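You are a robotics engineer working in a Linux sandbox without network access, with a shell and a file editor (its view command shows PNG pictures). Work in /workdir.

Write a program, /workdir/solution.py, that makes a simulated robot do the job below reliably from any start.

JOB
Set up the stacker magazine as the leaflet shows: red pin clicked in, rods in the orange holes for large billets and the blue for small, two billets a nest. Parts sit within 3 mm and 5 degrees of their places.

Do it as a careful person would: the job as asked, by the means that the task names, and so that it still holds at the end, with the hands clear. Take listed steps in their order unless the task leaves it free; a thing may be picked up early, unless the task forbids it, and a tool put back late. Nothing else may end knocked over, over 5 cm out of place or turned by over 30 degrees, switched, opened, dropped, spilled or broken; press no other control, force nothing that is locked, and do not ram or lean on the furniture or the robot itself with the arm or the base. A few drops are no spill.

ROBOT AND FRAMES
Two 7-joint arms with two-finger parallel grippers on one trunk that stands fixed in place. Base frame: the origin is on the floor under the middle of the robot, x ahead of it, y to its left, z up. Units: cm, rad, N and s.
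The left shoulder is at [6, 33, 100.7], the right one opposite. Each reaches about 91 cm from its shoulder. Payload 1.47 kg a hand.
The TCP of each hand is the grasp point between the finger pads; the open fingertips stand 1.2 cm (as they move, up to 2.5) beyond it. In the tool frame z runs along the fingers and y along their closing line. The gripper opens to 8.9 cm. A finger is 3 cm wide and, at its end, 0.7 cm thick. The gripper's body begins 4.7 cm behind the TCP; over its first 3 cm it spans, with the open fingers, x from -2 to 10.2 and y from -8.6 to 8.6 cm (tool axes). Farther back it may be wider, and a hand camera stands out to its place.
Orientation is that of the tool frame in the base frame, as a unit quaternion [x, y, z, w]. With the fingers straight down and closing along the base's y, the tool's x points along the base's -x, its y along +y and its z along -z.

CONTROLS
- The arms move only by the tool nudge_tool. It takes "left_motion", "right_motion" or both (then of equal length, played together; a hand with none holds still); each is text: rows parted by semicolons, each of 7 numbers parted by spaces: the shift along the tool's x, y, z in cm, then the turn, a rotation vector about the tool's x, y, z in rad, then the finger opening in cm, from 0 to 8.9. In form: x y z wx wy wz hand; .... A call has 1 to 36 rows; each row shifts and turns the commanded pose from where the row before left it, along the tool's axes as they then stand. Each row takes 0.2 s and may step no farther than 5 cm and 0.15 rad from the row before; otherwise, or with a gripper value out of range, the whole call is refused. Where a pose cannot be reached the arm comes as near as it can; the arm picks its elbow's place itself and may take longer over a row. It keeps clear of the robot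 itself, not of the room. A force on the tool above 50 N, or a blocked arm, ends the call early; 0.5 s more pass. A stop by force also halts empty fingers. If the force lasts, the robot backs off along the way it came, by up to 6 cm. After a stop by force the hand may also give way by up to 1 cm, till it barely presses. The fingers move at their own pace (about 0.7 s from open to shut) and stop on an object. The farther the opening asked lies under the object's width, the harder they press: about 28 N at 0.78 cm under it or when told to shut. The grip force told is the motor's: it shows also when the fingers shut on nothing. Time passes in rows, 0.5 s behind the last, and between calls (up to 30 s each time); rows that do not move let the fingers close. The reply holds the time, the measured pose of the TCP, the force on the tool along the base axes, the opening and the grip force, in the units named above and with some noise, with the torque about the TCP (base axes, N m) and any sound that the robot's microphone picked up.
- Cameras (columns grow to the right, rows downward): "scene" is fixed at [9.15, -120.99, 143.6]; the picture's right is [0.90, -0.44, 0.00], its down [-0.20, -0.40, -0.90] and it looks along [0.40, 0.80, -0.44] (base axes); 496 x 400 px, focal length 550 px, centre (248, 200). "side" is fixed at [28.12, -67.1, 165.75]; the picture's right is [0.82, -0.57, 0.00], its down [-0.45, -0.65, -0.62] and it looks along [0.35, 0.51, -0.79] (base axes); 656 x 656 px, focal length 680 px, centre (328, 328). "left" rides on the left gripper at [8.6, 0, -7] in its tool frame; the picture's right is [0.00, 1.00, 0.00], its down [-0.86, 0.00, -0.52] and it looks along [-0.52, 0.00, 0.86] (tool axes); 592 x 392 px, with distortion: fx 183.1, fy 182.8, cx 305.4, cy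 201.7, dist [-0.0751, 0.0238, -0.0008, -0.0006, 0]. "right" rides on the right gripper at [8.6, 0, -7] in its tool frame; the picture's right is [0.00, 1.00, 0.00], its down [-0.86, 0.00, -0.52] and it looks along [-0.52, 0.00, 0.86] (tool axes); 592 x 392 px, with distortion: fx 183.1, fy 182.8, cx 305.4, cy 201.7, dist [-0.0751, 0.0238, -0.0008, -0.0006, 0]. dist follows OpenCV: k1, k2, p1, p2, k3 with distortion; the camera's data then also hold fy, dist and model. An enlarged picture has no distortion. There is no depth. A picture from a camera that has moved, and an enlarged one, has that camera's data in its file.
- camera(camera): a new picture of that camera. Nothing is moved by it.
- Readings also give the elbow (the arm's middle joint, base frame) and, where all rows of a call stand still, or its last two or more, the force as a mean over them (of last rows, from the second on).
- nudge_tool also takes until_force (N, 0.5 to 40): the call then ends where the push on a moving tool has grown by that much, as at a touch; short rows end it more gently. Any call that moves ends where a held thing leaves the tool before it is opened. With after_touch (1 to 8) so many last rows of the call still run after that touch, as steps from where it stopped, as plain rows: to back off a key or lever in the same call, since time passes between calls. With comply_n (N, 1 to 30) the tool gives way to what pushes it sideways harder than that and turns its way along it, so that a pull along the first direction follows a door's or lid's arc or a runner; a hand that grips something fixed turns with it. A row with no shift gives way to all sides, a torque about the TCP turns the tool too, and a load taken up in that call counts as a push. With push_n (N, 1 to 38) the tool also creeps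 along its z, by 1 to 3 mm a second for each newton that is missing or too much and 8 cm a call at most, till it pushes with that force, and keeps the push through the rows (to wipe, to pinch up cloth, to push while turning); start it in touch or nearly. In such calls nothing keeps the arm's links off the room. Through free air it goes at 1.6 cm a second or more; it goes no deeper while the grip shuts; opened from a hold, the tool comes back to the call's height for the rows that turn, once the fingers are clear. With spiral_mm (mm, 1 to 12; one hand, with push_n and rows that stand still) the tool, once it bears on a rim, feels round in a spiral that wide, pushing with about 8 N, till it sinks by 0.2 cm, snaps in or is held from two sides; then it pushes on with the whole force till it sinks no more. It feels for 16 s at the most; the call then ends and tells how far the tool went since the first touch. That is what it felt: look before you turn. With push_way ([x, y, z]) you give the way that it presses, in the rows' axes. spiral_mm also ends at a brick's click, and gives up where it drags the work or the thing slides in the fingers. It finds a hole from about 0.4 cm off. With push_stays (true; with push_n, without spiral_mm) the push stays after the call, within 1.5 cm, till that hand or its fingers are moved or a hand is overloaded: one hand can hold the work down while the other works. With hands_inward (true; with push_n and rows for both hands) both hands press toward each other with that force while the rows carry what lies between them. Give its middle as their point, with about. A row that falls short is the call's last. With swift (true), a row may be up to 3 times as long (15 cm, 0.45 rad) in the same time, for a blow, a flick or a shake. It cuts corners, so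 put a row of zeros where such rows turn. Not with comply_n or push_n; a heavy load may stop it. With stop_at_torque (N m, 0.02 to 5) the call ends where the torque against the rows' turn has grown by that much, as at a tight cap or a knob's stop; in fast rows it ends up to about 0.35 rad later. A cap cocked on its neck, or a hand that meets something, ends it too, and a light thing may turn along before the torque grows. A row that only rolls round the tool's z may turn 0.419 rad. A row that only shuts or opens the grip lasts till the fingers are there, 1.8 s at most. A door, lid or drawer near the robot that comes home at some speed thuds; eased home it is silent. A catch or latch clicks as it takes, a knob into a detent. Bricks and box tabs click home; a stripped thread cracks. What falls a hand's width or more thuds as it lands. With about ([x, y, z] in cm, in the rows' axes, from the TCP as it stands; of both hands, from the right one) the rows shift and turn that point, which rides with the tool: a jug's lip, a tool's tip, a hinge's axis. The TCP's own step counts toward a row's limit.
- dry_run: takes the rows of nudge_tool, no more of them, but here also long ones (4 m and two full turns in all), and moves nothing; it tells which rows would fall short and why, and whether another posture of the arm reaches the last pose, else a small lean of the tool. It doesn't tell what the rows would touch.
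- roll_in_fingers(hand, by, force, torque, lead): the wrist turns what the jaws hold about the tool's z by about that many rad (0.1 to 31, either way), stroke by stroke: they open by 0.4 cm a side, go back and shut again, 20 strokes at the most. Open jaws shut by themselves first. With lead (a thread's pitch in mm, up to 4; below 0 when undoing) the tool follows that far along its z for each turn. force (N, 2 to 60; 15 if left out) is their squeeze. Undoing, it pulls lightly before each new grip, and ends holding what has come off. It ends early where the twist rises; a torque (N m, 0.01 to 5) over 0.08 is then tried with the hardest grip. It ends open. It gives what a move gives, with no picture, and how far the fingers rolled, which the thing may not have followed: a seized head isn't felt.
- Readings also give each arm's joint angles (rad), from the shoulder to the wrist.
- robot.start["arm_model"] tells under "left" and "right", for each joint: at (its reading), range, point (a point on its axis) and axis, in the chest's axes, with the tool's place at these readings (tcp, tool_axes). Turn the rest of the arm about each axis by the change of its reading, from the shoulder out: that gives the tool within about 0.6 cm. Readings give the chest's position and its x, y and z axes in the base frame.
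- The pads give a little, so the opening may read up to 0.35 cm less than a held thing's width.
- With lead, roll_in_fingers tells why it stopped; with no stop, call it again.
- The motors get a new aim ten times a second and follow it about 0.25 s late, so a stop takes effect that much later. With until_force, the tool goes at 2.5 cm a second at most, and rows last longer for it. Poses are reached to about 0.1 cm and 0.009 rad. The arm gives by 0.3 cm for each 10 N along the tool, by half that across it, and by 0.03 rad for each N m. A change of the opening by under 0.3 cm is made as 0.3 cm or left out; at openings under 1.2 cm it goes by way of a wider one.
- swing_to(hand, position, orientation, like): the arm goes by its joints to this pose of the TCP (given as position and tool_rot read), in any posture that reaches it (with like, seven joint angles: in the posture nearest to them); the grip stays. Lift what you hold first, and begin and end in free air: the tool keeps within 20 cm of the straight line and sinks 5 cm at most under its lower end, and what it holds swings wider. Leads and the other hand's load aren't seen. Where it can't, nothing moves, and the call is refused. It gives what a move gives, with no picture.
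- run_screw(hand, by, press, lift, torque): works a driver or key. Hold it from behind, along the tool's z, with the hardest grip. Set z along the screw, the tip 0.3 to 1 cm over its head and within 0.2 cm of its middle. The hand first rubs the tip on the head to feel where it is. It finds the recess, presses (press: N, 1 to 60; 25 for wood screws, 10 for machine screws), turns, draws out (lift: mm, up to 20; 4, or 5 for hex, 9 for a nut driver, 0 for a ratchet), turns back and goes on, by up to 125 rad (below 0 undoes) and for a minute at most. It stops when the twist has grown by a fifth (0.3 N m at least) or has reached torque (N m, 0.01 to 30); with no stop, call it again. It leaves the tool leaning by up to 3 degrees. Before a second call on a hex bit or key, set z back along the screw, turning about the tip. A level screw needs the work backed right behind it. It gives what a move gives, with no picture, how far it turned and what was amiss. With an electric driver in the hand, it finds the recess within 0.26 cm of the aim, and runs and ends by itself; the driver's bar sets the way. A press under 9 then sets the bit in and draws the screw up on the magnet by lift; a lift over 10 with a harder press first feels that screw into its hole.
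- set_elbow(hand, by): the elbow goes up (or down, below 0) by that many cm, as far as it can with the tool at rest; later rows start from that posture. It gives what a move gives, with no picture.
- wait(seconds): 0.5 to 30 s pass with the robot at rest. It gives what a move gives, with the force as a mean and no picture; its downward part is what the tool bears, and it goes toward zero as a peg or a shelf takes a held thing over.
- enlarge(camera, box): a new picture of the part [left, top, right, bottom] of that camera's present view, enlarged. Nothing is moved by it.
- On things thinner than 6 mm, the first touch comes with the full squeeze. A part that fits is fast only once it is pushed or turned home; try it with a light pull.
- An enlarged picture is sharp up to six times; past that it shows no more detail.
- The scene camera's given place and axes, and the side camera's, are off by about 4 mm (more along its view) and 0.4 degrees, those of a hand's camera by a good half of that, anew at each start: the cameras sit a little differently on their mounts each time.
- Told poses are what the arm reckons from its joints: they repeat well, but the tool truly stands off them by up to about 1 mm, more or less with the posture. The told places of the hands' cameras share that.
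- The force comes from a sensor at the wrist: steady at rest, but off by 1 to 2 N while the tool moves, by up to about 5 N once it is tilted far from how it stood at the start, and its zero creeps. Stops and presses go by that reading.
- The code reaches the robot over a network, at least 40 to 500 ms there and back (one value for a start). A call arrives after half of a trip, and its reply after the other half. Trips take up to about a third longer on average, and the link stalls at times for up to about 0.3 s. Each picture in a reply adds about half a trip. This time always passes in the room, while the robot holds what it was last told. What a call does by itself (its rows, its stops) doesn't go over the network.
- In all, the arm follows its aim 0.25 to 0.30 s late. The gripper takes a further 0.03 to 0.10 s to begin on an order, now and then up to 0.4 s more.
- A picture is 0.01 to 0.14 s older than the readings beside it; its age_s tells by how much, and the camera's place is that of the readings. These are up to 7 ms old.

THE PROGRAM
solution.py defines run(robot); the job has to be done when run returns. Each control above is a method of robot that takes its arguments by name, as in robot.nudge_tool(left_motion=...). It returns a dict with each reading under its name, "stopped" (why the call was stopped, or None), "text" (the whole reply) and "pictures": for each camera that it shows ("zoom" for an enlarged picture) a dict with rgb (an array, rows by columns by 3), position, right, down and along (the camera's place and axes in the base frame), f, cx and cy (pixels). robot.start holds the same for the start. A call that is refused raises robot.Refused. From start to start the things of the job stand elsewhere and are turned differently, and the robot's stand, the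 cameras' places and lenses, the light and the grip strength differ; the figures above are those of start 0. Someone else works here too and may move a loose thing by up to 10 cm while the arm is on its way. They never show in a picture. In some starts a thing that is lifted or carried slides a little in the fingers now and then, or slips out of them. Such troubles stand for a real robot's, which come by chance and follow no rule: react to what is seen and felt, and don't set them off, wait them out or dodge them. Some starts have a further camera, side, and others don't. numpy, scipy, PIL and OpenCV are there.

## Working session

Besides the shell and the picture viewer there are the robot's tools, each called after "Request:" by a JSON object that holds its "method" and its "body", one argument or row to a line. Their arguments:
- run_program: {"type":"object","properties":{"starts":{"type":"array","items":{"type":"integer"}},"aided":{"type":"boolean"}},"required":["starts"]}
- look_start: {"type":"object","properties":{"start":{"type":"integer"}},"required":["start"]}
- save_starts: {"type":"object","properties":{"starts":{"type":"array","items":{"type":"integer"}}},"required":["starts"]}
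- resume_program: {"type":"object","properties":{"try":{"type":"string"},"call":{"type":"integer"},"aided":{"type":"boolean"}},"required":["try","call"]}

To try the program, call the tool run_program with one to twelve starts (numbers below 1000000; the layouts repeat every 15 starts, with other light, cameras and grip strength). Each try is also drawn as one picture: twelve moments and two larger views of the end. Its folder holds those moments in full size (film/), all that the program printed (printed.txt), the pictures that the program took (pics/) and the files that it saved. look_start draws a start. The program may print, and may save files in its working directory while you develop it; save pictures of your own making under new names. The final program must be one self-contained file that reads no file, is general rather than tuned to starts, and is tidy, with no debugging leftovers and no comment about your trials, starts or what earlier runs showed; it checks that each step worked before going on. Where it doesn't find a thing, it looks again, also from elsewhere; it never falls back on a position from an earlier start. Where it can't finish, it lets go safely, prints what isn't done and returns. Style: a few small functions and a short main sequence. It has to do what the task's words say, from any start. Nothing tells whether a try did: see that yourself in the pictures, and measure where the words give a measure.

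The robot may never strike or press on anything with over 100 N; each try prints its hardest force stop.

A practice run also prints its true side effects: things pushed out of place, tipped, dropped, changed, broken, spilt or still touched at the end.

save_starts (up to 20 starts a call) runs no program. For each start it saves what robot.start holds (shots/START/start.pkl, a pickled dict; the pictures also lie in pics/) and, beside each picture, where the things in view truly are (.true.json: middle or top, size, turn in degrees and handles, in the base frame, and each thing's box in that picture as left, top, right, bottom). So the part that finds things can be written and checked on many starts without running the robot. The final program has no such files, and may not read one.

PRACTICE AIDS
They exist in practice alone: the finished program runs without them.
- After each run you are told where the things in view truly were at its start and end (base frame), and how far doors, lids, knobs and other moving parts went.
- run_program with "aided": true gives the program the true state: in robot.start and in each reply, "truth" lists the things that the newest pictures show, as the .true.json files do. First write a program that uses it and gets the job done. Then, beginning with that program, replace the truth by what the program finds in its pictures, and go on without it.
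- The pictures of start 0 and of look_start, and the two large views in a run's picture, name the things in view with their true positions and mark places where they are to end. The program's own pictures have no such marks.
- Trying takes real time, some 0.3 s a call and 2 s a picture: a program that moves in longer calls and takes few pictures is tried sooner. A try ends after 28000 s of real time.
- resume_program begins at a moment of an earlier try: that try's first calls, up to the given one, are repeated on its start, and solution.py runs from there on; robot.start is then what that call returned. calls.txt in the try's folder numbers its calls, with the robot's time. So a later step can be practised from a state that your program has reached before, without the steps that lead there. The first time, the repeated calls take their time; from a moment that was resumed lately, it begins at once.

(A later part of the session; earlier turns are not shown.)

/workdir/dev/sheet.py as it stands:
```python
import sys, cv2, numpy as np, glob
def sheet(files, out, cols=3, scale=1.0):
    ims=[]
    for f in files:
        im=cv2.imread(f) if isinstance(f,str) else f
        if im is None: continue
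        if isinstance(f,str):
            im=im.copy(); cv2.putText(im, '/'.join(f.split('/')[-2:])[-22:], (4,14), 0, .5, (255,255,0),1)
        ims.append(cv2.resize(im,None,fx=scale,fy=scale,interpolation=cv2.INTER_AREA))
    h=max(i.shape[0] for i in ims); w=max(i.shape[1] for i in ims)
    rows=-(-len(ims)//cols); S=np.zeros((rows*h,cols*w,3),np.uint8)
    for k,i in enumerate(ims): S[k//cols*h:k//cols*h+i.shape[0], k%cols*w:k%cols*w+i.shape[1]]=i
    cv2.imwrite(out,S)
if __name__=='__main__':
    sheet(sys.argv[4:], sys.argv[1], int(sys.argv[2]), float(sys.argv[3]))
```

```bash
cd /workdir; cat src/e_plan.py src/g_act.py
```

```text
# ---------------------------------------------------------------- choosing how to take and put a part

@dataclass(eq=False)
class Hold:
    """A part's top and axis in the tool frame, its width between the pads, and the tilt at which it is taken."""
    top: np.ndarray
    axis: np.ndarray
    width: float
    tilt: float
    cost: float

    @property
    def wide(self):
        return min(1.5 * self.width + 0.9, self.width + 2.2)

    @property
    def loose(self):
        return self.width + 0.9


@dataclass
class Pose:
    """The hand's yaw and tilt at a part, and how far above its place the part is."""
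    cost: float
    yaw: float = 0.0
    tilt: float = 0.0
    rise: float = 0.0

    def tcp(self, hold, part):
        return part.top - frame(self.yaw, self.tilt) @ hold.top + self.rise * UP


@dataclass
class Move:
    cost: float
    arm: Arm
    hold: Hold
    part: Part
    taking: Pose
    place: Part = None
    putting: Pose = None


def carry_height(bench, kind=None):
    """The height of the TCP at which a hand, and what it holds, passes over everything."""
    return bench.height + 17 + (3.8 if kind is ROD else 0)


def holds(bench, part):
    """The ways to hold a part: across it, or end to end if it lies and is short."""
    kind = part.kind

    def hold(yaw, tilt, point, width, cost):
        axes = frame(yaw, tilt * DEG)
        tcp = point - 1.1 * axes[:, 2]
        lowest = np.min(tcp[2] + hand_points(width)[0] @ axes[2])
        tcp[2] += max(0, part.middle[2] - part.half_height + 0.25 - lowest)
        return Hold(axes.T @ (part.top - tcp), axes.T @ part.axis, width, tilt * DEG, cost)

    if not part.lying:
        depth, width = kind.grips[0]
        return [hold(0, tilt, part.top - depth * part.axis, width, 0)
                for tilt in ((20, 25, 30, 40, 50) if part.axis[2] > 0 else (65,))]
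    found = [hold(part.bearing + (turn + skew) * DEG, tilt, part.top - depth * part.axis, width,
                  0.4 * rank + 0.1 * abs(skew))
             for rank, (depth, width) in enumerate(kind.grips)
             for turn in (0, 180) for skew in (0, -12, 12) for tilt in (-25, -15, 20, 30)]
    for yaw in np.append(part.bearing + np.array([90, -90]) * DEG, bench.plate[3] + np.arange(4) * 90 * DEG):
        skew = abs(heading(yaw) @ part.axis)
        if skew < 0.5 and kind.length < 6:
            found += [hold(yaw, tilt, part.middle + shift * heading(yaw), round(kind.length + 0.5 * skew, 1),
                           3 + 2 * skew + 2 * shift ** 2) for tilt in (0, 15, 30, 45) for shift in (-1, -0.5, 0, 0.5, 1)]
    return found


def orientations(bench, hold, part):
    """The yaws and tilts at which a part in that hold stands or lies as it should."""
    for tilt in hold.tilt + np.array([-90, 0, 90]) * DEG:
        axis = frame(0.0, tilt) @ hold.axis
        if -31 * DEG < tilt < 81 * DEG and abs(axis[2] - part.axis[2]) < 1e-3:
            yaws = ([part.bearing - math.atan2(axis[1], axis[0])] if part.lying
                    else bench.plate[3] + np.arange(48) * 7.5 * DEG)
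            yield from ((yaw, tilt) for yaw in yaws)


def best_pose(arm, bench, hold, part, opening, without, slack=0.0):
    """The hand's best pose for having a part at its place in that hold, or up to slack above it."""
    azimuth, poses = arm.azimuth(part.top), []
    for yaw, tilt in orientations(bench, hold, part):
        turn, axes = wrapped(yaw - azimuth), frame(yaw, tilt)
        tcp = part.top - axes @ hold.top
        above = at_height(tcp, carry_height(bench, part.kind))
        spare = min(arm.spare_reach(tcp, axes), arm.spare_reach(above, axes) + 0.5)
        if spare > 1 and abs(turn) < (1.2 if tilt > LEVEL else 2.8):
            poses.append(Pose(0.4 * turn ** 2 + 1.5 * abs(tilt - USUAL) + 3 / min(spare, 6), azimuth + turn, tilt))
    if not poses:
        return Pose(math.inf)
    blocks = [block for block in bench.blocks(without) if apart(block, part.top) < 32 + block[5]]
    fingers, body = hand_points(opening)
    points = np.concatenate([fingers, hand_points(hold.width)[0], body])
    margin = np.where(np.arange(len(points)) < 2 * len(fingers), 0, 0.4)
    best = Pose(math.inf)
    for rise in np.arange(0, slack + 0.1, 0.25)[::-1]:
        for pose in sorted(poses, key=lambda pose: pose.cost):
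            if pose.cost + 3 * rise + 1 / 1.2 >= best.cost:
                break
            hand = pose.tcp(hold, part) + rise * UP + points @ frame(pose.yaw, pose.tilt).T
            room = min(np.min(bench.clearance(hand, blocks) - margin), 1.2)
            cost = pose.cost + 3 * rise + 1 / max(room, 0.01)
            if room <= 0.1 or np.min(hand[:, 2] - margin) < bench.height + 0.15:
                poses.remove(pose)
            elif cost < best.cost:
                best = Pose(cost, pose.yaw, pose.tilt, rise)
    return best


def takings(arms, bench, parts):
    """All ways to take one of the parts; a hand leaves to the other one the rods that are near to that."""
    for arm in arms:
        for part in parts:
            for hold in holds(bench, part):
                pose = best_pose(arm, bench, hold, part, hold.wide, part)
                favour = 0.1 * apart(part.top, arm.shoulder * (1, -1, 1)) if part.kind is ROD else 0
                if pose.cost < math.inf:
                    yield Move(pose.cost + hold.cost - favour, arm, hold, part, pose)


def slack_at(bench, place):
    """How far above its place a part may be let go: a billet as soon as the rods guide it."""
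    if place.kind in (LARGE, SMALL) and bench.floor(place.top) > bench.height:
        return bench.plate[2] - HOLE_DEPTH + ROD.length - 1.2 - (place.top[2] - place.kind.length)
    return 1.0 if place.lying else 0.0


def best_move(bench, moves, place):
    """The best of some ways to take a part, completed by a way to put it in that place; or None."""
    found, known = [], {}
    for move in moves:
        key = (move.arm, move.hold.tilt, *move.hold.top.round(2), *move.hold.axis.round(2))
        if key not in known:
            known[key] = best_pose(move.arm, bench, move.hold, place, move.hold.loose, move.part, slack_at(bench, place))
        if known[key].cost < math.inf:
            found.append(replace(move, cost=move.cost + known[key].cost, place=place, putting=known[key]))
    return min(found, key=lambda move: move.cost, default=None)


def resting_places(bench, kind):
    """Free places where a part can be put down to be taken anew; the pin lies so that it can't roll off."""
    if kind is ROD:
        places = [Part(kind, on(bench.rack, hole, kind.length - RACK_DEPTH), UP) for hole in RACK_HOLES]
        return [place for place in places if all(apart(place.top, part.top) > 2 for part in bench.loose)]
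    spots = [on(bench.plate, (-15.5, y), -PLATE_SIZE[2]) for y in sorted(range(-24, 25, 3), key=lambda y: abs(y - 6))]
    spots = [spot for spot in spots if bench.clearance(spot - 5 * UP, bench.blocks()) > kind.radius + 2]
    if kind is PIN:
        return [Part(kind, spot + kind.radius * UP + axis * kind.length / 2, axis)
                for axis in heading(np.array([0, 45, -45, 90, -90]) * DEG) for spot in spots]
    return [Part(kind, spot + kind.length * UP, UP) for spot in spots]


def plan(arms, bench, ways, goal):
    """The best of some ways to take a part, on to the goal or else to where it is better taken from; or None."""
    moves = list(ways)
    direct, found = best_move(bench, moves, goal), []
    for place in resting_places(bench, goal.kind) if moves and not direct else ():
        onward = best_move(bench, takings(arms, bench, [place]), goal)
        first = onward and best_move(bench, moves, place)
        if first:
            found.append((first.cost + onward.cost, first))
        if len(found) == 4:
            break
    return direct or min(found, key=lambda item: item[0], default=(0, None))[1]

# ---------------------------------------------------------------- handling the parts

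def seen_near(view, bench, part, reach=1.5):
    """The part as a close view shows it near where it should be, or None."""
    if part.kind is PIN:
        overlap, pin = (fit_pin(view, bench, [part]) if part.axis[2] > 0.7 else
                        loose_pin(view, bench, part.top - 1.3 * part.axis))
        note('   pin', part.top, overlap, pin.top, pin.bearing / DEG)  #DEV
        return pin if overlap > 0.6 else None
    top = find_circle(view, part.top, part.kind.radius, reach)
    return None if top is None else replace(part, top=top)


def approach(arms, bench, move):
    """Brings the open hand above a part and notes exactly where that is."""
    arm, part = move.arm, move.part
    make_way(arms, arm)
    arm.opening = min(move.hold.wide + 2, WIDEST)
    arm.travel(at_height(move.taking.tcp(move.hold, part), carry_height(bench)), move.taking.yaw, move.taking.tilt)
    seen = seen_near(arm.look(), bench, part)
    if seen is None:
        raise Trouble(f"a {part.kind.name} is not where it was")
    part.top, part.axis = seen.top, seen.axis


def holding(arm, hold):
    return abs(arm.width - hold.width) < 0.55


def take(bench, move):
    """Grips a part and lifts it; gives the hold as it came about."""
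    arm, hold, part, pose = move.arm, move.hold, move.part, move.taking
    tcp = pose.tcp(hold, part)
    arm.opening = hold.wide
    arm.travel(at_height(tcp, carry_height(bench)), pose.yaw, pose.tilt)
    if not (arm.move(tcp + 4.5 * UP, pose.yaw, pose.tilt) and arm.move(tcp, pose.yaw, pose.tilt, until_force=6)):
        raise Trouble(f"something is in the way of the fingers at a {part.kind.name}")
    arm.grip(hold.width - 0.9)
    hold = replace(hold, top=hold.top + arm.axes.T @ (tcp - arm.tcp) * (1, 0, 1))
    if not holding(arm, hold):
        raise Trouble(f"the fingers missed a {part.kind.name}")
    bench.loose.remove(part)
    arm.shot()  #DEV
    if not (arm.rise(carry_height(bench, part.kind)) and holding(arm, hold)):
        raise Trouble(f"a {part.kind.name} was lost in lifting")
    return hold


def aim(arm, bench, hold, place):
    """From one picture of the held part and the plate below it: the TCP that brings the part to its place."""
    view = arm.look()
    held = Part(place.kind, arm.tcp + arm.axes @ hold.top, place.axis)
    seen = seen_near(view, bench, held, 0.3 if place.kind is ROD else 1.5) or held
    drifts = [at - on(bench.plate, point) for point, at in ring_sightings(view, bench.plate)
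              if apart(at, place.top) < 16]
    drift = np.median(drifts, 0) if len(drifts) > 2 and bench.floor(place.top) == bench.plate[2] else 0
    note('   aim: held off (tool)', arm.axes.T @ (seen.top - held.top), 'drift', drift, len(drifts))  #DEV
    if place.kind is ROD: seen = held  #DEV
    return arm.tcp + place.top + drift - seen.top


def ease_down(arm, unloaded, force, lowest):
    """Pushes down in short steps up to a force, a height or a snap. It gives way sideways, or the part would jam."""
    aim_at = arm.tcp
    for _ in range(40):
        load = arm.force - unloaded
        if load[2] > force or arm.tcp[2] < lowest or "snap" in arm.heard:
            break
        step = np.append(np.clip(0.03 * load[:2], -0.1, 0.1), -0.14)
        aim_at = aim_at + step
        arm.play([(*(arm.axes.T @ step), 0, 0, 0), np.zeros(6), np.zeros(6)])
    if aim_at[2] < arm.tcp[2] - 0.3:
        arm.play([(*(arm.axes.T @ (0.85 * (arm.tcp - aim_at))), 0, 0, 0)])


def insert(arm, kind, pose, tcp):
    """Feels the held pin or rod into the hole below it; tells whether it is in."""
    unloaded, rim = arm.force, tcp[2] + 1.2
    arm.move(tcp - 0.4 * UP, pose.yaw, pose.tilt, until_force=10)
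    note('   put: short by', arm.tcp - tcp)  #DEV
    if arm.tcp[2] > rim:
        arm.stay(push_n=10, spiral_mm=5, push_way=list(-arm.axes[2]))
        note('   spiral: short by', arm.tcp - tcp)  #DEV
    if arm.tcp[2] > rim:
        return False
    if kind is PIN or arm.tcp[2] > tcp[2] + 0.3:
        ease_down(arm, unloaded, 23 if kind is PIN else 10, tcp[2] - 0.6)
        note('   eased: short by', arm.tcp - tcp)  #DEV
    return True


def put(bench, move, hold):
    """Carries the held part to its place, feels it in and lets go."""
    arm, place, pose = move.arm, move.place, move.putting
    tcp = pose.tcp(hold, place)
    arm.travel(at_height(tcp, carry_height(bench, place.kind)), pose.yaw, pose.tilt)
    if not holding(arm, hold):
        raise Trouble(f"a {place.kind.name} was lost on the way")
    if not place.lying:
        tcp = aim(arm, bench, hold, place) + pose.rise * UP
    arm.move(at_height(tcp, min(arm.tcp[2], tcp[2] + 4)), pose.yaw, pose.tilt)
    if place.kind in (PIN, ROD) and not place.lying:
        if not insert(arm, place.kind, pose, tcp):
            arm.rise(arm.tcp[2] + 3); arm.shot(); arm.move(arm.tcp - 3.5 * UP, until_force=5)  #DEV
            arm.grip(hold.loose); arm.rise(carry_height(bench))  #DEV
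            raise Trouble(f"a {place.kind.name} would not go in")
    else:
        arm.move(tcp, pose.yaw, pose.tilt, until_force=6)
        note('   put: short by', arm.tcp - tcp)  #DEV
    arm.grip(hold.loose)
    arm.rise(carry_height(bench))


def press_home(arm, bench, place):
    """Presses on the pin's head with the shut fingertips until it snaps in; tells whether it did."""
    for turn in (0, 30, -30):
        if "snap" in arm.heard:
            return True
        tilt, yaw = 20 * DEG, arm.azimuth(place.top) + turn * DEG
        tcp = place.top - frame(yaw, tilt) @ (-1.5, 0, fingertip(0))
        arm.opening = 0.0
        arm.travel(at_height(tcp, carry_height(bench)), yaw, tilt)
        arm.move(tcp + 2.5 * UP)
        unloaded = arm.force
        arm.move(tcp, until_force=4)
        ease_down(arm, unloaded, 35, tcp[2] - 0.5)
        note('   press', arm.tcp - tcp)  #DEV
        arm.rise(carry_height(bench))
    return "snap" in arm.heard


def fill(arms, bench, goal):
    """Brings a part to a place, trying anew where a step fails."""
    for _ in range(6):
        arm = None
        try:
            parts = [part for part in bench.loose if part.kind is goal.kind]
            move = plan(arms, bench, takings(arms, bench, parts), goal)
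            if move is None:
                if _ > 0: break  #DEV
                raise Trouble(f"no {goal.kind.name} is in reach")
            arm = move.arm
            approach(arms, bench, move)
            move = plan(arms, bench, takings([arm], bench, [move.part]), goal)
            if move is None:
                continue
            note_plan(move, goal)  #DEV
            arm.heard = ""
            put(bench, move, take(bench, move))
            if move.place is not goal:
                bench.loose.append(move.place)
            elif press_home(arm, bench, goal) if goal.kind is PIN else seen_near(arm.look(), bench, goal, 0.35):
                bench.placed.append(goal)
                return
            else:
                bench.placed.append(goal); note('NOT SEEN IN PLACE'); return  #DEV
                raise Trouble(f"a {goal.kind.name} does not sit in its place")
        except Trouble as trouble:
            note('TROUBLE', trouble)  #DEV
            if arm:
                if arm.width > arm.opening + 0.4: raise  #DEV
                arm.grip(arm.width + 1)
                arm.rise(carry_height(bench))
                arm.shot(WIDE)  #DEV
            survey(arms, bench)
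    note('GIVEN UP'); return  #DEV
    raise Trouble(f"no {goal.kind.name} could be put in its place")


def goals(bench, kinds):
    """The places to fill, in the leaflet's order."""
    plate, nests = bench.plate, list(zip(NESTS, kinds))
    yield Part(PIN, on(plate, RED_HOLE, PIN.length - PIN_SHAFT), UP)
    for nest, kind in nests:
        for hole in ORANGE if kind is LARGE else BLUE:
            yield Part(ROD, on(plate, nest + hole, ROD.length - HOLE_DEPTH), UP)
    for layer in (1, 2):
        for nest, kind in nests:
            yield Part(kind, on(plate, nest, layer * kind.length), UP)


def run(robot):
    robot = Recorder(robot)  #DEV
    arms = [Arm(robot, "left"), Arm(robot, "right")]
    try:
        bench = find_bench(arms)
        views = survey(arms, bench)
        for goal in goals(bench, [label_kind(views, bench, nest) for nest in NESTS]):
            fill(arms, bench, goal)
        overview(arms, bench.plate[1], [(62, 12)])  #DEV
        for arm in arms:
            arm.park()
    except Trouble as trouble:
        print("Not done:", trouble)
```

```bash
cd /workdir; cat src/b_vision.py src/c_world.py
```

```text
# ---------------------------------------------------------------- seeing

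class View:
    """A hand camera's picture, with the camera's place corrected by its mounting error."""

    def __init__(self, shot, mount):
        axes = np.column_stack([shot["right"], shot["down"], shot["along"]])
        self.shot = shot
        self.origin = shot["position"] + axes @ mount[:3]
        self.axes = axes @ Rotation.from_rotvec(mount[3:]).as_matrix()

    def pixels(self, points):
        local = (points - self.origin) @ self.axes
        return self.shot["f"] * local[..., :2] / np.maximum(local[..., 2:], 0.1) + (self.shot["cx"], self.shot["cy"])

    def towards(self, points, height):
        """Where the lines of sight to some places pass that height."""
        rays = points - self.origin
        return self.origin + rays * (height - self.origin[2]) / rays[..., 2:]

    def colours(self, points):
        """Logarithms of red, green and blue at a 2-D array of places; NaN outside the picture."""
        pixels = self.pixels(points).astype(np.float32)
        image = np.log(self.shot["rgb"].astype(np.float32) + 15)
        return cv2.remap(image, pixels, None, cv2.INTER_LINEAR, borderValue=(math.nan,) * 3)


def grid(centre, half, step):
    """Places on a level rectangle round the centre, x along the rows and y along the columns."""
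    xs, ys = (np.arange(-round(h / step), round(h / step) + 1) * step for h in np.broadcast_to(half, 2))
    return centre + np.stack(np.meshgrid(xs, ys, [0.0], indexing="ij"), -1)[:, :, 0]


def shifted(image, cells):
    """The image moved so that each cell holds what lay so many cells from it."""
    move = np.float32([[1, 0, -cells[1]], [0, 1, -cells[0]]])
    return cv2.warpAffine(image, move, image.shape[1::-1])


def peak(score):
    return np.unravel_index(np.argmax(score), score.shape)


def tones(colours):
    """Brightness and two hues, weighted so that edges of hue count as much as edges of shade."""
    return colours @ np.float32([[0.33, 1.5, 1], [0.33, 0, -1], [0.33, -1.5, 0]])


def ring_map(view, places, step):
    """How well a painted ring fits at each place: up to 1 for an orange one, down to -1 for a blue one."""
    warmth = np.nan_to_num(np.exp(view.colours(places)) @ np.float32([1, 0, -1]))
    radius = np.linalg.norm(grid(0, 1.25, step), axis=-1)
    ring, disc = np.exp(-((radius - 0.89) / 0.17) ** 2), (radius < 1.26) / np.sum(radius < 1.26)
    kernel = disc * (ring - np.sum(ring * disc))
    spread = cv2.filter2D(warmth ** 2, -1, disc) - cv2.filter2D(warmth, -1, disc) ** 2
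    return cv2.filter2D(warmth, -1, kernel) / np.sqrt((np.abs(spread) + 50) * np.sum(kernel * ring))


def edge_maps(view, places, step, count=12):
    """For each of some directions, how surely an edge faces that way at each place (0 to 1)."""
    image = cv2.GaussianBlur(tones(view.colours(places)), (0, 0), 0.8)
    gx, gy = np.nan_to_num(np.gradient(image, step, axis=(0, 1)))
    xx, xy, yy = (np.sum(a * b, -1) for a, b in ((gx, gx), (gx, gy), (gy, gy)))
    floor = (0.035 / step) ** 2
    for angle in np.arange(count) * math.pi / count:
        facing = (xx - yy) * math.cos(2 * angle) + 2 * xy * math.sin(2 * angle)
        yield angle, np.maximum(facing / (xx + yy + floor), 0) ** 2


def circle_map(view, places, step, radius):
    """The share of a level circle round each place that runs along an edge."""
    return np.mean([shifted(edges, side * radius / step * heading(angle))
                    for angle, edges in edge_maps(view, places, step) for side in (1, -1)], 0)


def best_pose_of(pattern, places, step):
    """Where a pattern of (point, map) collects the most from its maps: that score and the pose."""
    pattern = [(point, cv2.GaussianBlur(cv2.dilate(score, None), (0, 0), 1)) for point, score in pattern]
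    found = []
    for yaw in np.arange(-20, 21, 2) * DEG:
        score = np.mean([shifted(score, turned(point, yaw) / step) for point, score in pattern], 0)
        found.append((score.max(), np.append(places[peak(score)], yaw)))
    return max(found, key=lambda item: item[0])


def fit_circle(view, centre, radius):
    """Fits a level circle to the edge near the given one: centre, radius and the share that lies on the edge."""
    ways = heading(np.arange(60) * 6 * DEG)
    terms = np.column_stack([ways[:, :2], np.ones(len(ways))])
    for reach in (0.3, 0.2):
        offsets = np.arange(-reach, reach, 0.01)
        profile = tones(view.colours(centre + (radius + offsets)[:, None] * ways[:, None]))
        slope = np.gradient(cv2.GaussianBlur(profile, (0, 0), 2.5, sigmaY=0.7), 0.01, axis=1)
        strength = np.nan_to_num(np.linalg.norm(slope, axis=-1))
        edge, clear = offsets[strength.argmax(1)], strength.max(1) > 0.3
        fit = least_squares(lambda p: (terms @ p - edge) * clear, np.zeros(3), loss="cauchy", f_scale=0.03)
        centre, radius = centre + (*fit.x[:2], 0), radius + fit.x[2]
    return centre, radius, np.mean(clear & (np.abs(fit.fun) < 0.07))


def find_circle(view, guess, radius, reach):
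    """The middle of a level disc of that radius within reach of the guess, or None."""
    step = 0.03 + radius / 40
    places = grid(guess, reach + radius + 0.2, step)
    score = circle_map(view, places, step, radius) * (np.linalg.norm(places - guess, axis=-1) <= reach)
    centre, seen_radius, share = fit_circle(view, places[peak(score)], radius)
    good = score.max() > 0.3 and share > 0.55 and abs(seen_radius - radius) < 0.1 + radius / 25
    note('   circle', guess, 'off', (centre - guess)[:2], 'r %.3f of %.2f score %.2f share %.2f' % (seen_radius, radius, score.max(), share), good)  #DEV
    return centre if good else None


def ring_sightings(view, plate):
    """The plate's rings that this view shows clearly, as (point on the plate, where it is seen)."""
    found = []
    for point, warmth in RINGS:
        places = grid(on(plate, point), 2.7, 0.03)
        score = warmth * ring_map(view, places, 0.03)[40:-40, 40:-40]
        if score.max() > 0.75:
            found.append((point, places[40:-40, 40:-40][peak(score)]))
    return found


def calibrate(shots, mount, plate):
    """Fits a camera's mounting error and the plate's pose to the rings in some of its pictures."""
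    sightings = [(shot, ring_sightings(View(shot, mount), plate)) for shot in shots]
    sightings = [(shot, [point for point, _ in found], View(shot, mount).pixels(np.array([at for _, at in found])))
                 for shot, found in sightings if len(found) > 5]
    if len(sightings) < 3:
        raise Trouble("too few of the plate's rings were seen")

    def misfit(p):
        errors = [View(shot, p[:6]).pixels(np.array([on(p[6:], point) for point in points])) - pixels
                  for shot, points, pixels in sightings]
        return np.concatenate([*map(np.ravel, errors), p[:3] / 0.3, p[3:6] / 0.005])

    fit = least_squares(misfit, np.concatenate([mount, plate]), loss="soft_l1", f_scale=0.7)
    note('calibrate', fit.x, [len(s[1]) for s in sightings], np.sqrt(np.mean(fit.fun[:-6]**2)))  #DEV
    return fit.x[:6], fit.x[6:]


# ---------------------------------------------------------------- the bench

class Bench:
    """What is known to be on the bench."""

    def __init__(self, plate):
        self.plate, self.rack = plate, None
        self.height = plate[2] - PLATE_SIZE[2]
        self.leaflet = (np.zeros(1), np.full(1, 1e3))
        self.loose, self.placed = [], []

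    def fixtures(self):
        """Upright blocks, as (x, y, top, yaw, half length, half width, radius of the corners)."""
        blocks = [(*pose, size[0] / 2, size[1] / 2, 0) for pose, size in
                  ((self.plate, PLATE_SIZE), (self.rack, RACK_SIZE)) if pose is not None]
        return blocks + [(*on(self.plate, tab, 0.7 - PLATE_SIZE[2]), self.plate[3], 1.2, 1.4, 0) for tab in TABS]

    def blocks(self, without=None):
        blocks = self.fixtures()
        for part in self.loose + self.placed:
            if part is not without:
                shape = (part.kind.length / 2, part.kind.radius, 0) if part.lying else (0, 0, part.kind.radius)
                blocks.append((*(part.middle + part.half_height * UP), part.bearing, *shape))
        return blocks

    def clearance(self, points, blocks):
        """How far each point is from the blocks, the wall and the leaflet, which leans back from its foot."""
        x, y, z = np.moveaxis(points, -1, 0)
        room = np.interp(y, *self.leaflet) + (z - self.height) * math.tan(20 * DEG) - x - 0.5
        room = np.minimum(room, self.plate[1] + WALL - 1 - y)
        for bx, by, top, yaw, length, width, radius in blocks:
            c, s = math.cos(yaw), math.sin(yaw)
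            along, across = np.abs((x - bx) * c + (y - by) * s) - length, np.abs((y - by) * c - (x - bx) * s) - width
            aside = np.hypot(np.maximum(along, 0), np.maximum(across, 0)) + np.minimum(np.maximum(along, across), 0)
            room = np.minimum(room, np.maximum(aside - radius, z - top))
        return room

    def floor(self, place):
        """The height of the bench, plate or rack at a place."""
        tops = [block[2] for block in self.fixtures()[:2]
                if self.clearance(np.array([*place[:2], self.height]), [block]) < 0]
        return max(tops, default=self.height)

    def hidden(self, view, places):
        """Which of some places lie behind the plate, the rack or the leaflet."""
        behind = np.zeros(places.shape[:-1], bool)
        for block in self.fixtures()[:2]:
            if block[2] > places[..., 2].max():
                behind |= self.clearance(view.towards(places, block[2] - 0.01), [block]) < 0
        return behind


def leaflet_foot(views, bench):
    """For each y, the x at which the white leaflet behind the plate begins."""
    places = grid(on(bench.plate, (22, 0), -PLATE_SIZE[2]), (14, 45), 0.5)
    white = np.zeros(places.shape[:2], np.uint8)
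    for view in views:
        plain = np.nanmedian(view.colours(grid(view.origin * (1, 1, 0) + bench.height * UP, 18, 1)).min(-1))
        white |= view.colours(places).min(-1) > plain + 0.45
    _, labels, stats, _ = cv2.connectedComponentsWithStats(white)
    behind_plate = np.bincount(labels[:, 60:-60].ravel(), minlength=len(stats))
    behind_plate[0] = 0
    white = (labels == behind_plate.argmax()) & (behind_plate.max() > 50)
    foot = np.where(white.any(0), places[white.argmax(0), 0, 0], 1e3)
    return places[0, :, 1], median_filter(foot, 25)


def redness(colours):
    """Red less green, for its brightness: about 0.1 on the bench and 0.6 on the pin."""
    return np.nan_to_num(np.tanh((colours[..., 0] - colours[..., 1]) / 2))


def pin_shadow(view, pin, centre, step, size):
    """The pin as the view would show it on a level grid round the centre: masks of its red and its grey."""
    side = np.cross(pin.axis, UP) if pin.lying else np.array([1.0, 0, 0])
    circle = heading(np.arange(24) * 15 * DEG)[:, :2] @ [side, np.cross(pin.axis, side)]
    image = np.zeros((2 * size + 1,) * 2, np.uint8)
    for paint, outline in PIN_OUTLINE[::1 if (view.origin - pin.middle) @ pin.axis < 0 else -1]:
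        points = np.concatenate([pin.top - depth * pin.axis + radius * circle for depth, radius in outline])
        cells = (view.towards(points, centre[2]) - centre)[:, 1::-1] / step + size
        cv2.fillConvexPoly(image, cv2.convexHull(np.int32(cells * 16)), paint, shift=4)
    return np.float32(np.dstack([image == 1, image == 2]))


def fit_pin(view, bench, poses):
    """Shifts each of some poses of the pin to fit the colours; gives the best overlap (0 to 1) and that pin."""
    step, size, centre = 0.05, 75, poses[0].top - 1.3 * poses[0].axis
    places = grid(centre, 5.5, step)
    colours = view.colours(places)
    ring = np.linalg.norm(view.towards(places, bench.plate[2]) - on(bench.plate, RED_HOLE), axis=-1) < 1.3
    shown = ~(ring | bench.hidden(view, places) | np.isnan(colours[..., 0]))
    red = np.clip((redness(colours) - 0.27) / 0.08, -1, 1) * shown
    coolness = np.nan_to_num(colours[..., 2] - colours[..., 0])
    grey = np.clip((coolness - np.median(coolness) - 0.12) / 0.1, -1, 1) * shown
    evidence, found = np.float32(np.dstack([red, 0.6 * grey])), []
    for pin in poses:
        score = cv2.matchTemplate(evidence, pin_shadow(view, pin, centre, step, size), cv2.TM_CCORR)
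        found.append((score.max(), replace(pin, top=pin.top + places[size:-size, size:-size][peak(score)] - centre)))
    score, pin = max(found, key=lambda item: item[0])
    return score / (max(np.sum(red > 0), 4.5 / step ** 2) + 1 / step ** 2), pin


def loose_pin(view, bench, guess):
    """The pin, lying or standing on its head, whose red is near the guess: overlap and pin."""
    floor = np.append(guess[:2], bench.floor(guess))
    poses = [Part(PIN, floor + PIN.radius * UP + 1.3 * axis, axis) for axis in heading(np.arange(120) * 3 * DEG)]
    return fit_pin(view, bench, poses + [Part(PIN, floor, -UP)])


def pins_in(view, bench):
    """The red patches of a view that could be the pin, as (overlap, pin)."""
    places = grid(on(bench.plate, (0, 0), PIN.radius - PLATE_SIZE[2]), (35, 75), 0.2)
    red = (redness(view.colours(places)) > 0.3) & (bench.clearance(places, []) > 0)
    _, labels, stats, _ = cv2.connectedComponentsWithStats(np.uint8(red))
    patches = [places[labels == n].mean(0) for n, area in enumerate(stats[:, 4] * 0.2 ** 2) if 2.5 < area < 20]
    return [loose_pin(view, bench, view.towards(patch, bench.floor(patch) + PIN.radius)) for patch in patches]
```

```bash
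cd /workdir; cat src/f_find.py; cat dev/devtail.py; cat dev/lib.py; cat dev/t6.py
```

```text
# ---------------------------------------------------------------- looking over the bench

# Where the left hand looks down from, round by round, as (x, y from the bench's middle); the right hand mirrors it.
LOOKOUTS = [[(62, 14), (66, 40)], [(54, 24), (54, 42)], [(69, 20), (70, 34)]]


def overview(arms, middle, spots):
    """Wide pictures of both hands from above some spots, as (arm, picture)."""
    shots = []
    for arm in sorted(arms, key=lambda arm: -apart(arm.tcp, arm.home)):
        make_way(arms, arm)
        for x, y in spots:
            arm.opening = WIDEST
            arm.travel(np.array([x, middle + y * arm.sign, arm.home[2] + 1]), 0.0, USUAL)
            shots.append((arm, arm.shot(WIDE)))
    return shots


def make_way(arms, arm):
    for other in arms:
        if other is not arm:
            other.park()


def find_plate(views):
    """The plate's pose, roughly, from the pattern of its rings; or None."""
    found = []
    for depth in np.arange(34, 50, 1.3):
        places = grid(np.array([70, 0, views[0].origin[2] - depth]), (22, 45), 0.25)
        rings = np.array([ring_map(view, places, 0.25) for view in views])
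        maps = {1: rings.max(0), -1: -rings.min(0)}
        found.append(best_pose_of([(point, maps[warmth]) for point, warmth in RINGS], places, 0.25))
    score, plate = max(found, key=lambda item: item[0])
    note('plate', score, plate)  #DEV
    return plate if score > 0.5 else None


def find_rack(views, bench):
    """The rack's pose from the pattern of its rods' tops; or None."""
    height = RACK_SIZE[2] - RACK_DEPTH + ROD.length
    places = grid(on(bench.plate, (0, 0), height - PLATE_SIZE[2]), (20, 55), 0.1)
    tops = np.max([circle_map(view, places, 0.1, ROD.radius) for view in views], 0)
    tops *= np.linalg.norm(places - bench.plate[:3], axis=-1) > 24
    score, rack = best_pose_of([(hole, tops) for hole in RACK_HOLES], places, 0.1)
    note('rack', score, rack)  #DEV
    return rack - (0, 0, height - RACK_SIZE[2], 0) if score > 0.55 else None


def study_plate(arms, plate, shots):
    """Each hand views the plate from three sides, which tells how its camera sits; gives the plate's pose."""
    poses = []
    for arm in sorted(arms, key=lambda arm: -apart(arm.tcp, arm.home)):
        make_way(arms, arm)
        target = on(plate, (0, 6 * arm.sign))
        azimuth, own = arm.azimuth(target), [shot for owner, shot in shots if owner is arm]
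        spot = arm.shoulder + min(apart(target, arm.shoulder) - 3, 69) * heading(azimuth)
        spot[2] = plate[2] + 15
        for turn, tilt in ((-75, 25), (0, 45), (75, 25)):
            arm.travel(spot, azimuth + turn * DEG, tilt * DEG)
            own.append(arm.shot())
        arm.mount, pose = calibrate(own, *calibrate(own, arm.mount, plate))
        poses.append(pose)
    return np.mean(poses, 0)


def billets_in(views, bench, kind):
    """Billets of a kind that stand on the bench, as (score, billet)."""
    places = grid(on(bench.plate, (0, 0), kind.length - PLATE_SIZE[2]), (30, 75), 0.15)
    score = np.max([circle_map(view, places, 0.15, kind.radius - 0.03) for view in views], 0)
    score *= bench.clearance(places - 3 * UP, bench.fixtures()[:2]) > 0
    found = []
    for _ in range(kind.count):
        found.append((score.max(), Part(kind, places[peak(score)], UP)))
        score *= np.linalg.norm(places - found[-1][1].top, axis=-1) > 3
    return found


def rods_in(views, bench):
    """Rods that stand in the rack, as (score, rod)."""
    rods = [Part(ROD, on(bench.rack, hole, ROD.length - RACK_DEPTH), UP) for hole in RACK_HOLES]
    return [(max(circle_map(view, grid(rod.top, 1.4, 0.08), 0.08, ROD.radius).max() for view in views), rod)
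            for rod in rods]


def take_stock(views, bench):
    """Notes the loose parts that the views show; tells whether that is all of them."""
    bench.loose, whole = [], True
    for kind in (PIN, ROD, LARGE, SMALL):
        left = kind.count - sum(part.kind is kind for part in bench.placed)
        if left:
            found = ([pin for view in views for pin in pins_in(view, bench)] if kind is PIN else
                     rods_in(views, bench) if kind is ROD else billets_in(views, bench, kind))
            note('stock', kind.name, left, *['%.2f %s' % (s, p.top[:2].round(1)) for s, p in found])  #DEV
            parts = [part for score, part in sorted(found, key=lambda item: -item[0])[:left] if score > 0.68]
            bench.loose += parts
            whole &= len(parts) == left
    return whole


def survey(arms, bench):
    """Looks for the loose parts, from further spots as long as some are missing; gives the views."""
    views = []
    for spots in LOOKOUTS:
        views += [View(shot, arm.mount) for arm, shot in overview(arms, bench.plate[1], spots)]
        if bench.rack is None:
            bench.leaflet, bench.rack = leaflet_foot(views, bench), find_rack(views, bench)
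        if bench.rack is not None and take_stock(views, bench):
            break
    if bench.rack is None:
        raise Trouble("the rack of rods was not found")
    return views


def label_kind(views, bench, nest):
    """The billets that a nest is for: its label is orange for large and blue for small."""
    places = grid(on(bench.plate, nest + LABEL), (0.5, 2), 0.05)
    warmth = np.nansum([np.exp(view.colours(places)) @ (1, 0, -1) for view in views], 0)
    note('label', warmth.mean())  #DEV
    return LARGE if np.sum(warmth ** 3) > 0 else SMALL


def find_bench(arms):
    """Looks for the magazine's plate, to which all else is related, and measures its pose."""
    shots = []
    for x in (62, 54, 69):
        shots += overview(arms, 0.0, [(x, 19)])
        plate = find_plate([View(shot, arm.mount) for arm, shot in shots])
        if plate is not None:
            for arm in arms:
                arm.work_at(plate[1])
            return Bench(study_plate(arms, plate, shots))
    raise Trouble("the magazine's plate was not found")




import pickle as _pickle, time as _time, json as _json
np.set_printoptions(precision=2, suppress=True, linewidth=200)
_S = dict(n=0, calls=0, t0=_time.time(), truth={})
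def note(*a): print(*[round(float(x), 2) if isinstance(x, (float, np.floating)) else x for x in a], file=open('log.txt', 'a'))
def note_move(arm, options):
    r = arm.reply
    extra = [l.replace('; the commanded pose', '|').split('|')[0] for l in r['text'].split('\n') if not l.startswith(('left_', 'right_', 'chest', 't:', 'stops so far'))]
    held = []
    for t in r.get('truth') or []:
        c = np.array(t['centre'])
        if np.linalg.norm(c - arm.tcp) < 7 and arm.width > arm.opening + 0.3 and abs((arm.axes.T @ (c - arm.tcp))[1]) < 0.8:
            held += ['HELD', arm.axes.T @ (c - arm.tcp), 'tilt', t.get('tilt')]
    note('      #%d t%.0f %s' % (_S['calls'], r['t'], arm.side[0]), arm.tcp, 'y%.0f t%.0f w%.2f/%.1f' % (arm.yaw / DEG, arm.tilt / DEG, arm.width, arm.opening), 'F', np.array(r[arm.side + '_contact_force']).round(0), {k: v for k, v in options.items() if k != 'push_way'} or '', 'E%.0f q5 %.1f q6 %.1f q7 %.1f' % (arm.elbow[1], *arm.joints[4:]), *held, *extra)
def note_shot(arm, shot):
    _pickle.dump(dict(shot, t=arm.reply['t'], mount=arm.mount, tcp=arm.tcp, tool=arm.axes, side=arm.side, width=arm.width, truth=_S.get('last')), open('s%03d.pkl' % _S['calls'], 'wb'))
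    note('      #%d shot' % _S['calls'], arm.side)
def note_plan(m, goal):
    note('MOVE', m.arm.side, m.part.kind.name, m.part.top, 'y%.0f t%.0f' % (m.taking.yaw / DEG, m.taking.tilt / DEG), 'w', m.hold.width, '->', m.place.top, 'y%.0f t%.0f rise %.1f' % (m.putting.yaw / DEG, m.putting.tilt / DEG, m.putting.rise), 'cost', m.cost, '' if m.place is goal else 'STAGE', 'real %.0f' % (_time.time() - _S['t0']))
class Recorder:
    def __init__(self, robot): self._r = robot; self.start = robot.start; self.Refused = robot.Refused
    def __getattr__(self, name):
        def call(**kw):
            _S['calls'] += 1
            r = getattr(self._r, name)(**kw)
            if r.get('truth'): _S['last'] = r['truth']
            return r
        return call
import glob, pickle, json, os, sys, time
sys.path.insert(0,'/workdir/dev')
from sheet import sheet
for f in sorted(glob.glob('/workdir/src/*.py')): exec(compile(open(f).read(), f, 'exec'))
def note(*a): pass
np.set_printoptions(precision=3, suppress=True, linewidth=170)
def load(s,n):
    f=f'/workdir/data/{s}/{n}.pkl'
    return pickle.load(open(f,'rb')) if os.path.exists(f) else None
def truth(s): return json.load(open(f'/workdir/data/{s}/truth.json'))
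def gray(a,lo=0,hi=1): return cv2.cvtColor(np.uint8(np.clip((a[::-1,::-1]-lo)/(hi-lo),0,1)*255),cv2.COLOR_GRAY2BGR)
def rgbof(c): return np.uint8(np.clip(np.nan_to_num(np.exp(c)-15),0,255))[::-1,::-1,::-1].copy()
from lib import *
def note_move(*a): pass
W=pickle.load(open('tmp/worlds.pkl','rb'))
class Rb: start=pickle.load(open('shots/0/start.pkl','rb'))
arms=[Arm(Rb,'left'),Arm(Rb,'right')]
def desc(m): return '%s t%.0f y%.0f c%.1f>t%.0f y%.0f c%.1f%s'%(m.arm.side[0],m.taking.tilt/DEG,m.taking.yaw/DEG,m.taking.cost,m.putting.tilt/DEG,m.putting.yaw/DEG,m.putting.cost,' r%.1f'%m.putting.rise if m.putting.rise else '')
pinonly='pin' in sys.argv
for s in map(int,[a for a in sys.argv[1:] if a!='pin']):
    w=W[s]; b=Bench(w['plate']); b.rack=w['rack']; b.leaflet=w['leaflet']
    for a in arms: a.work_at(b.plate[1])
    b.loose=[Part(PIN,*w['pin'])]+[Part(ROD,on(b.rack,h,6.9),UP) for h in RACK_HOLES]+[Part(LARGE if 'large' in n else SMALL,q,UP) for n,q in w['billets']]
    t0=time.time(); out=[]; worst=0
    for g in list(goals(b,[LARGE,SMALL,LARGE]))[:1 if pinonly else 99]:
        for i in range(3):
            t1=time.time(); m=plan(arms,b,takings(arms,b,[p for p in b.loose if p.kind is g.kind]),g); worst=max(worst,time.time()-t1)
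            if m is None: out.append('FAIL '+g.kind.name); break
            b.loose.remove(m.part); out.append(g.kind.name[0]+':'+desc(m)+('' if m.place is g else ' STAGE w%.1f %s %.0f'%(m.hold.width,m.place.top[:2].round(),m.place.bearing/DEG)))
            if m.place is g: b.placed.append(g); break
            b.loose.append(m.place)
    print(s,'rack %.0f'%b.rack[1],'%.0fs worst %.0f'%(time.time()-t0,worst),' | '.join(out if len(sys.argv)<4 else [o for o in out if o[0] in 'pF' or 'STAGE' in o]+[''.join(o[2] for o in out)]))
```

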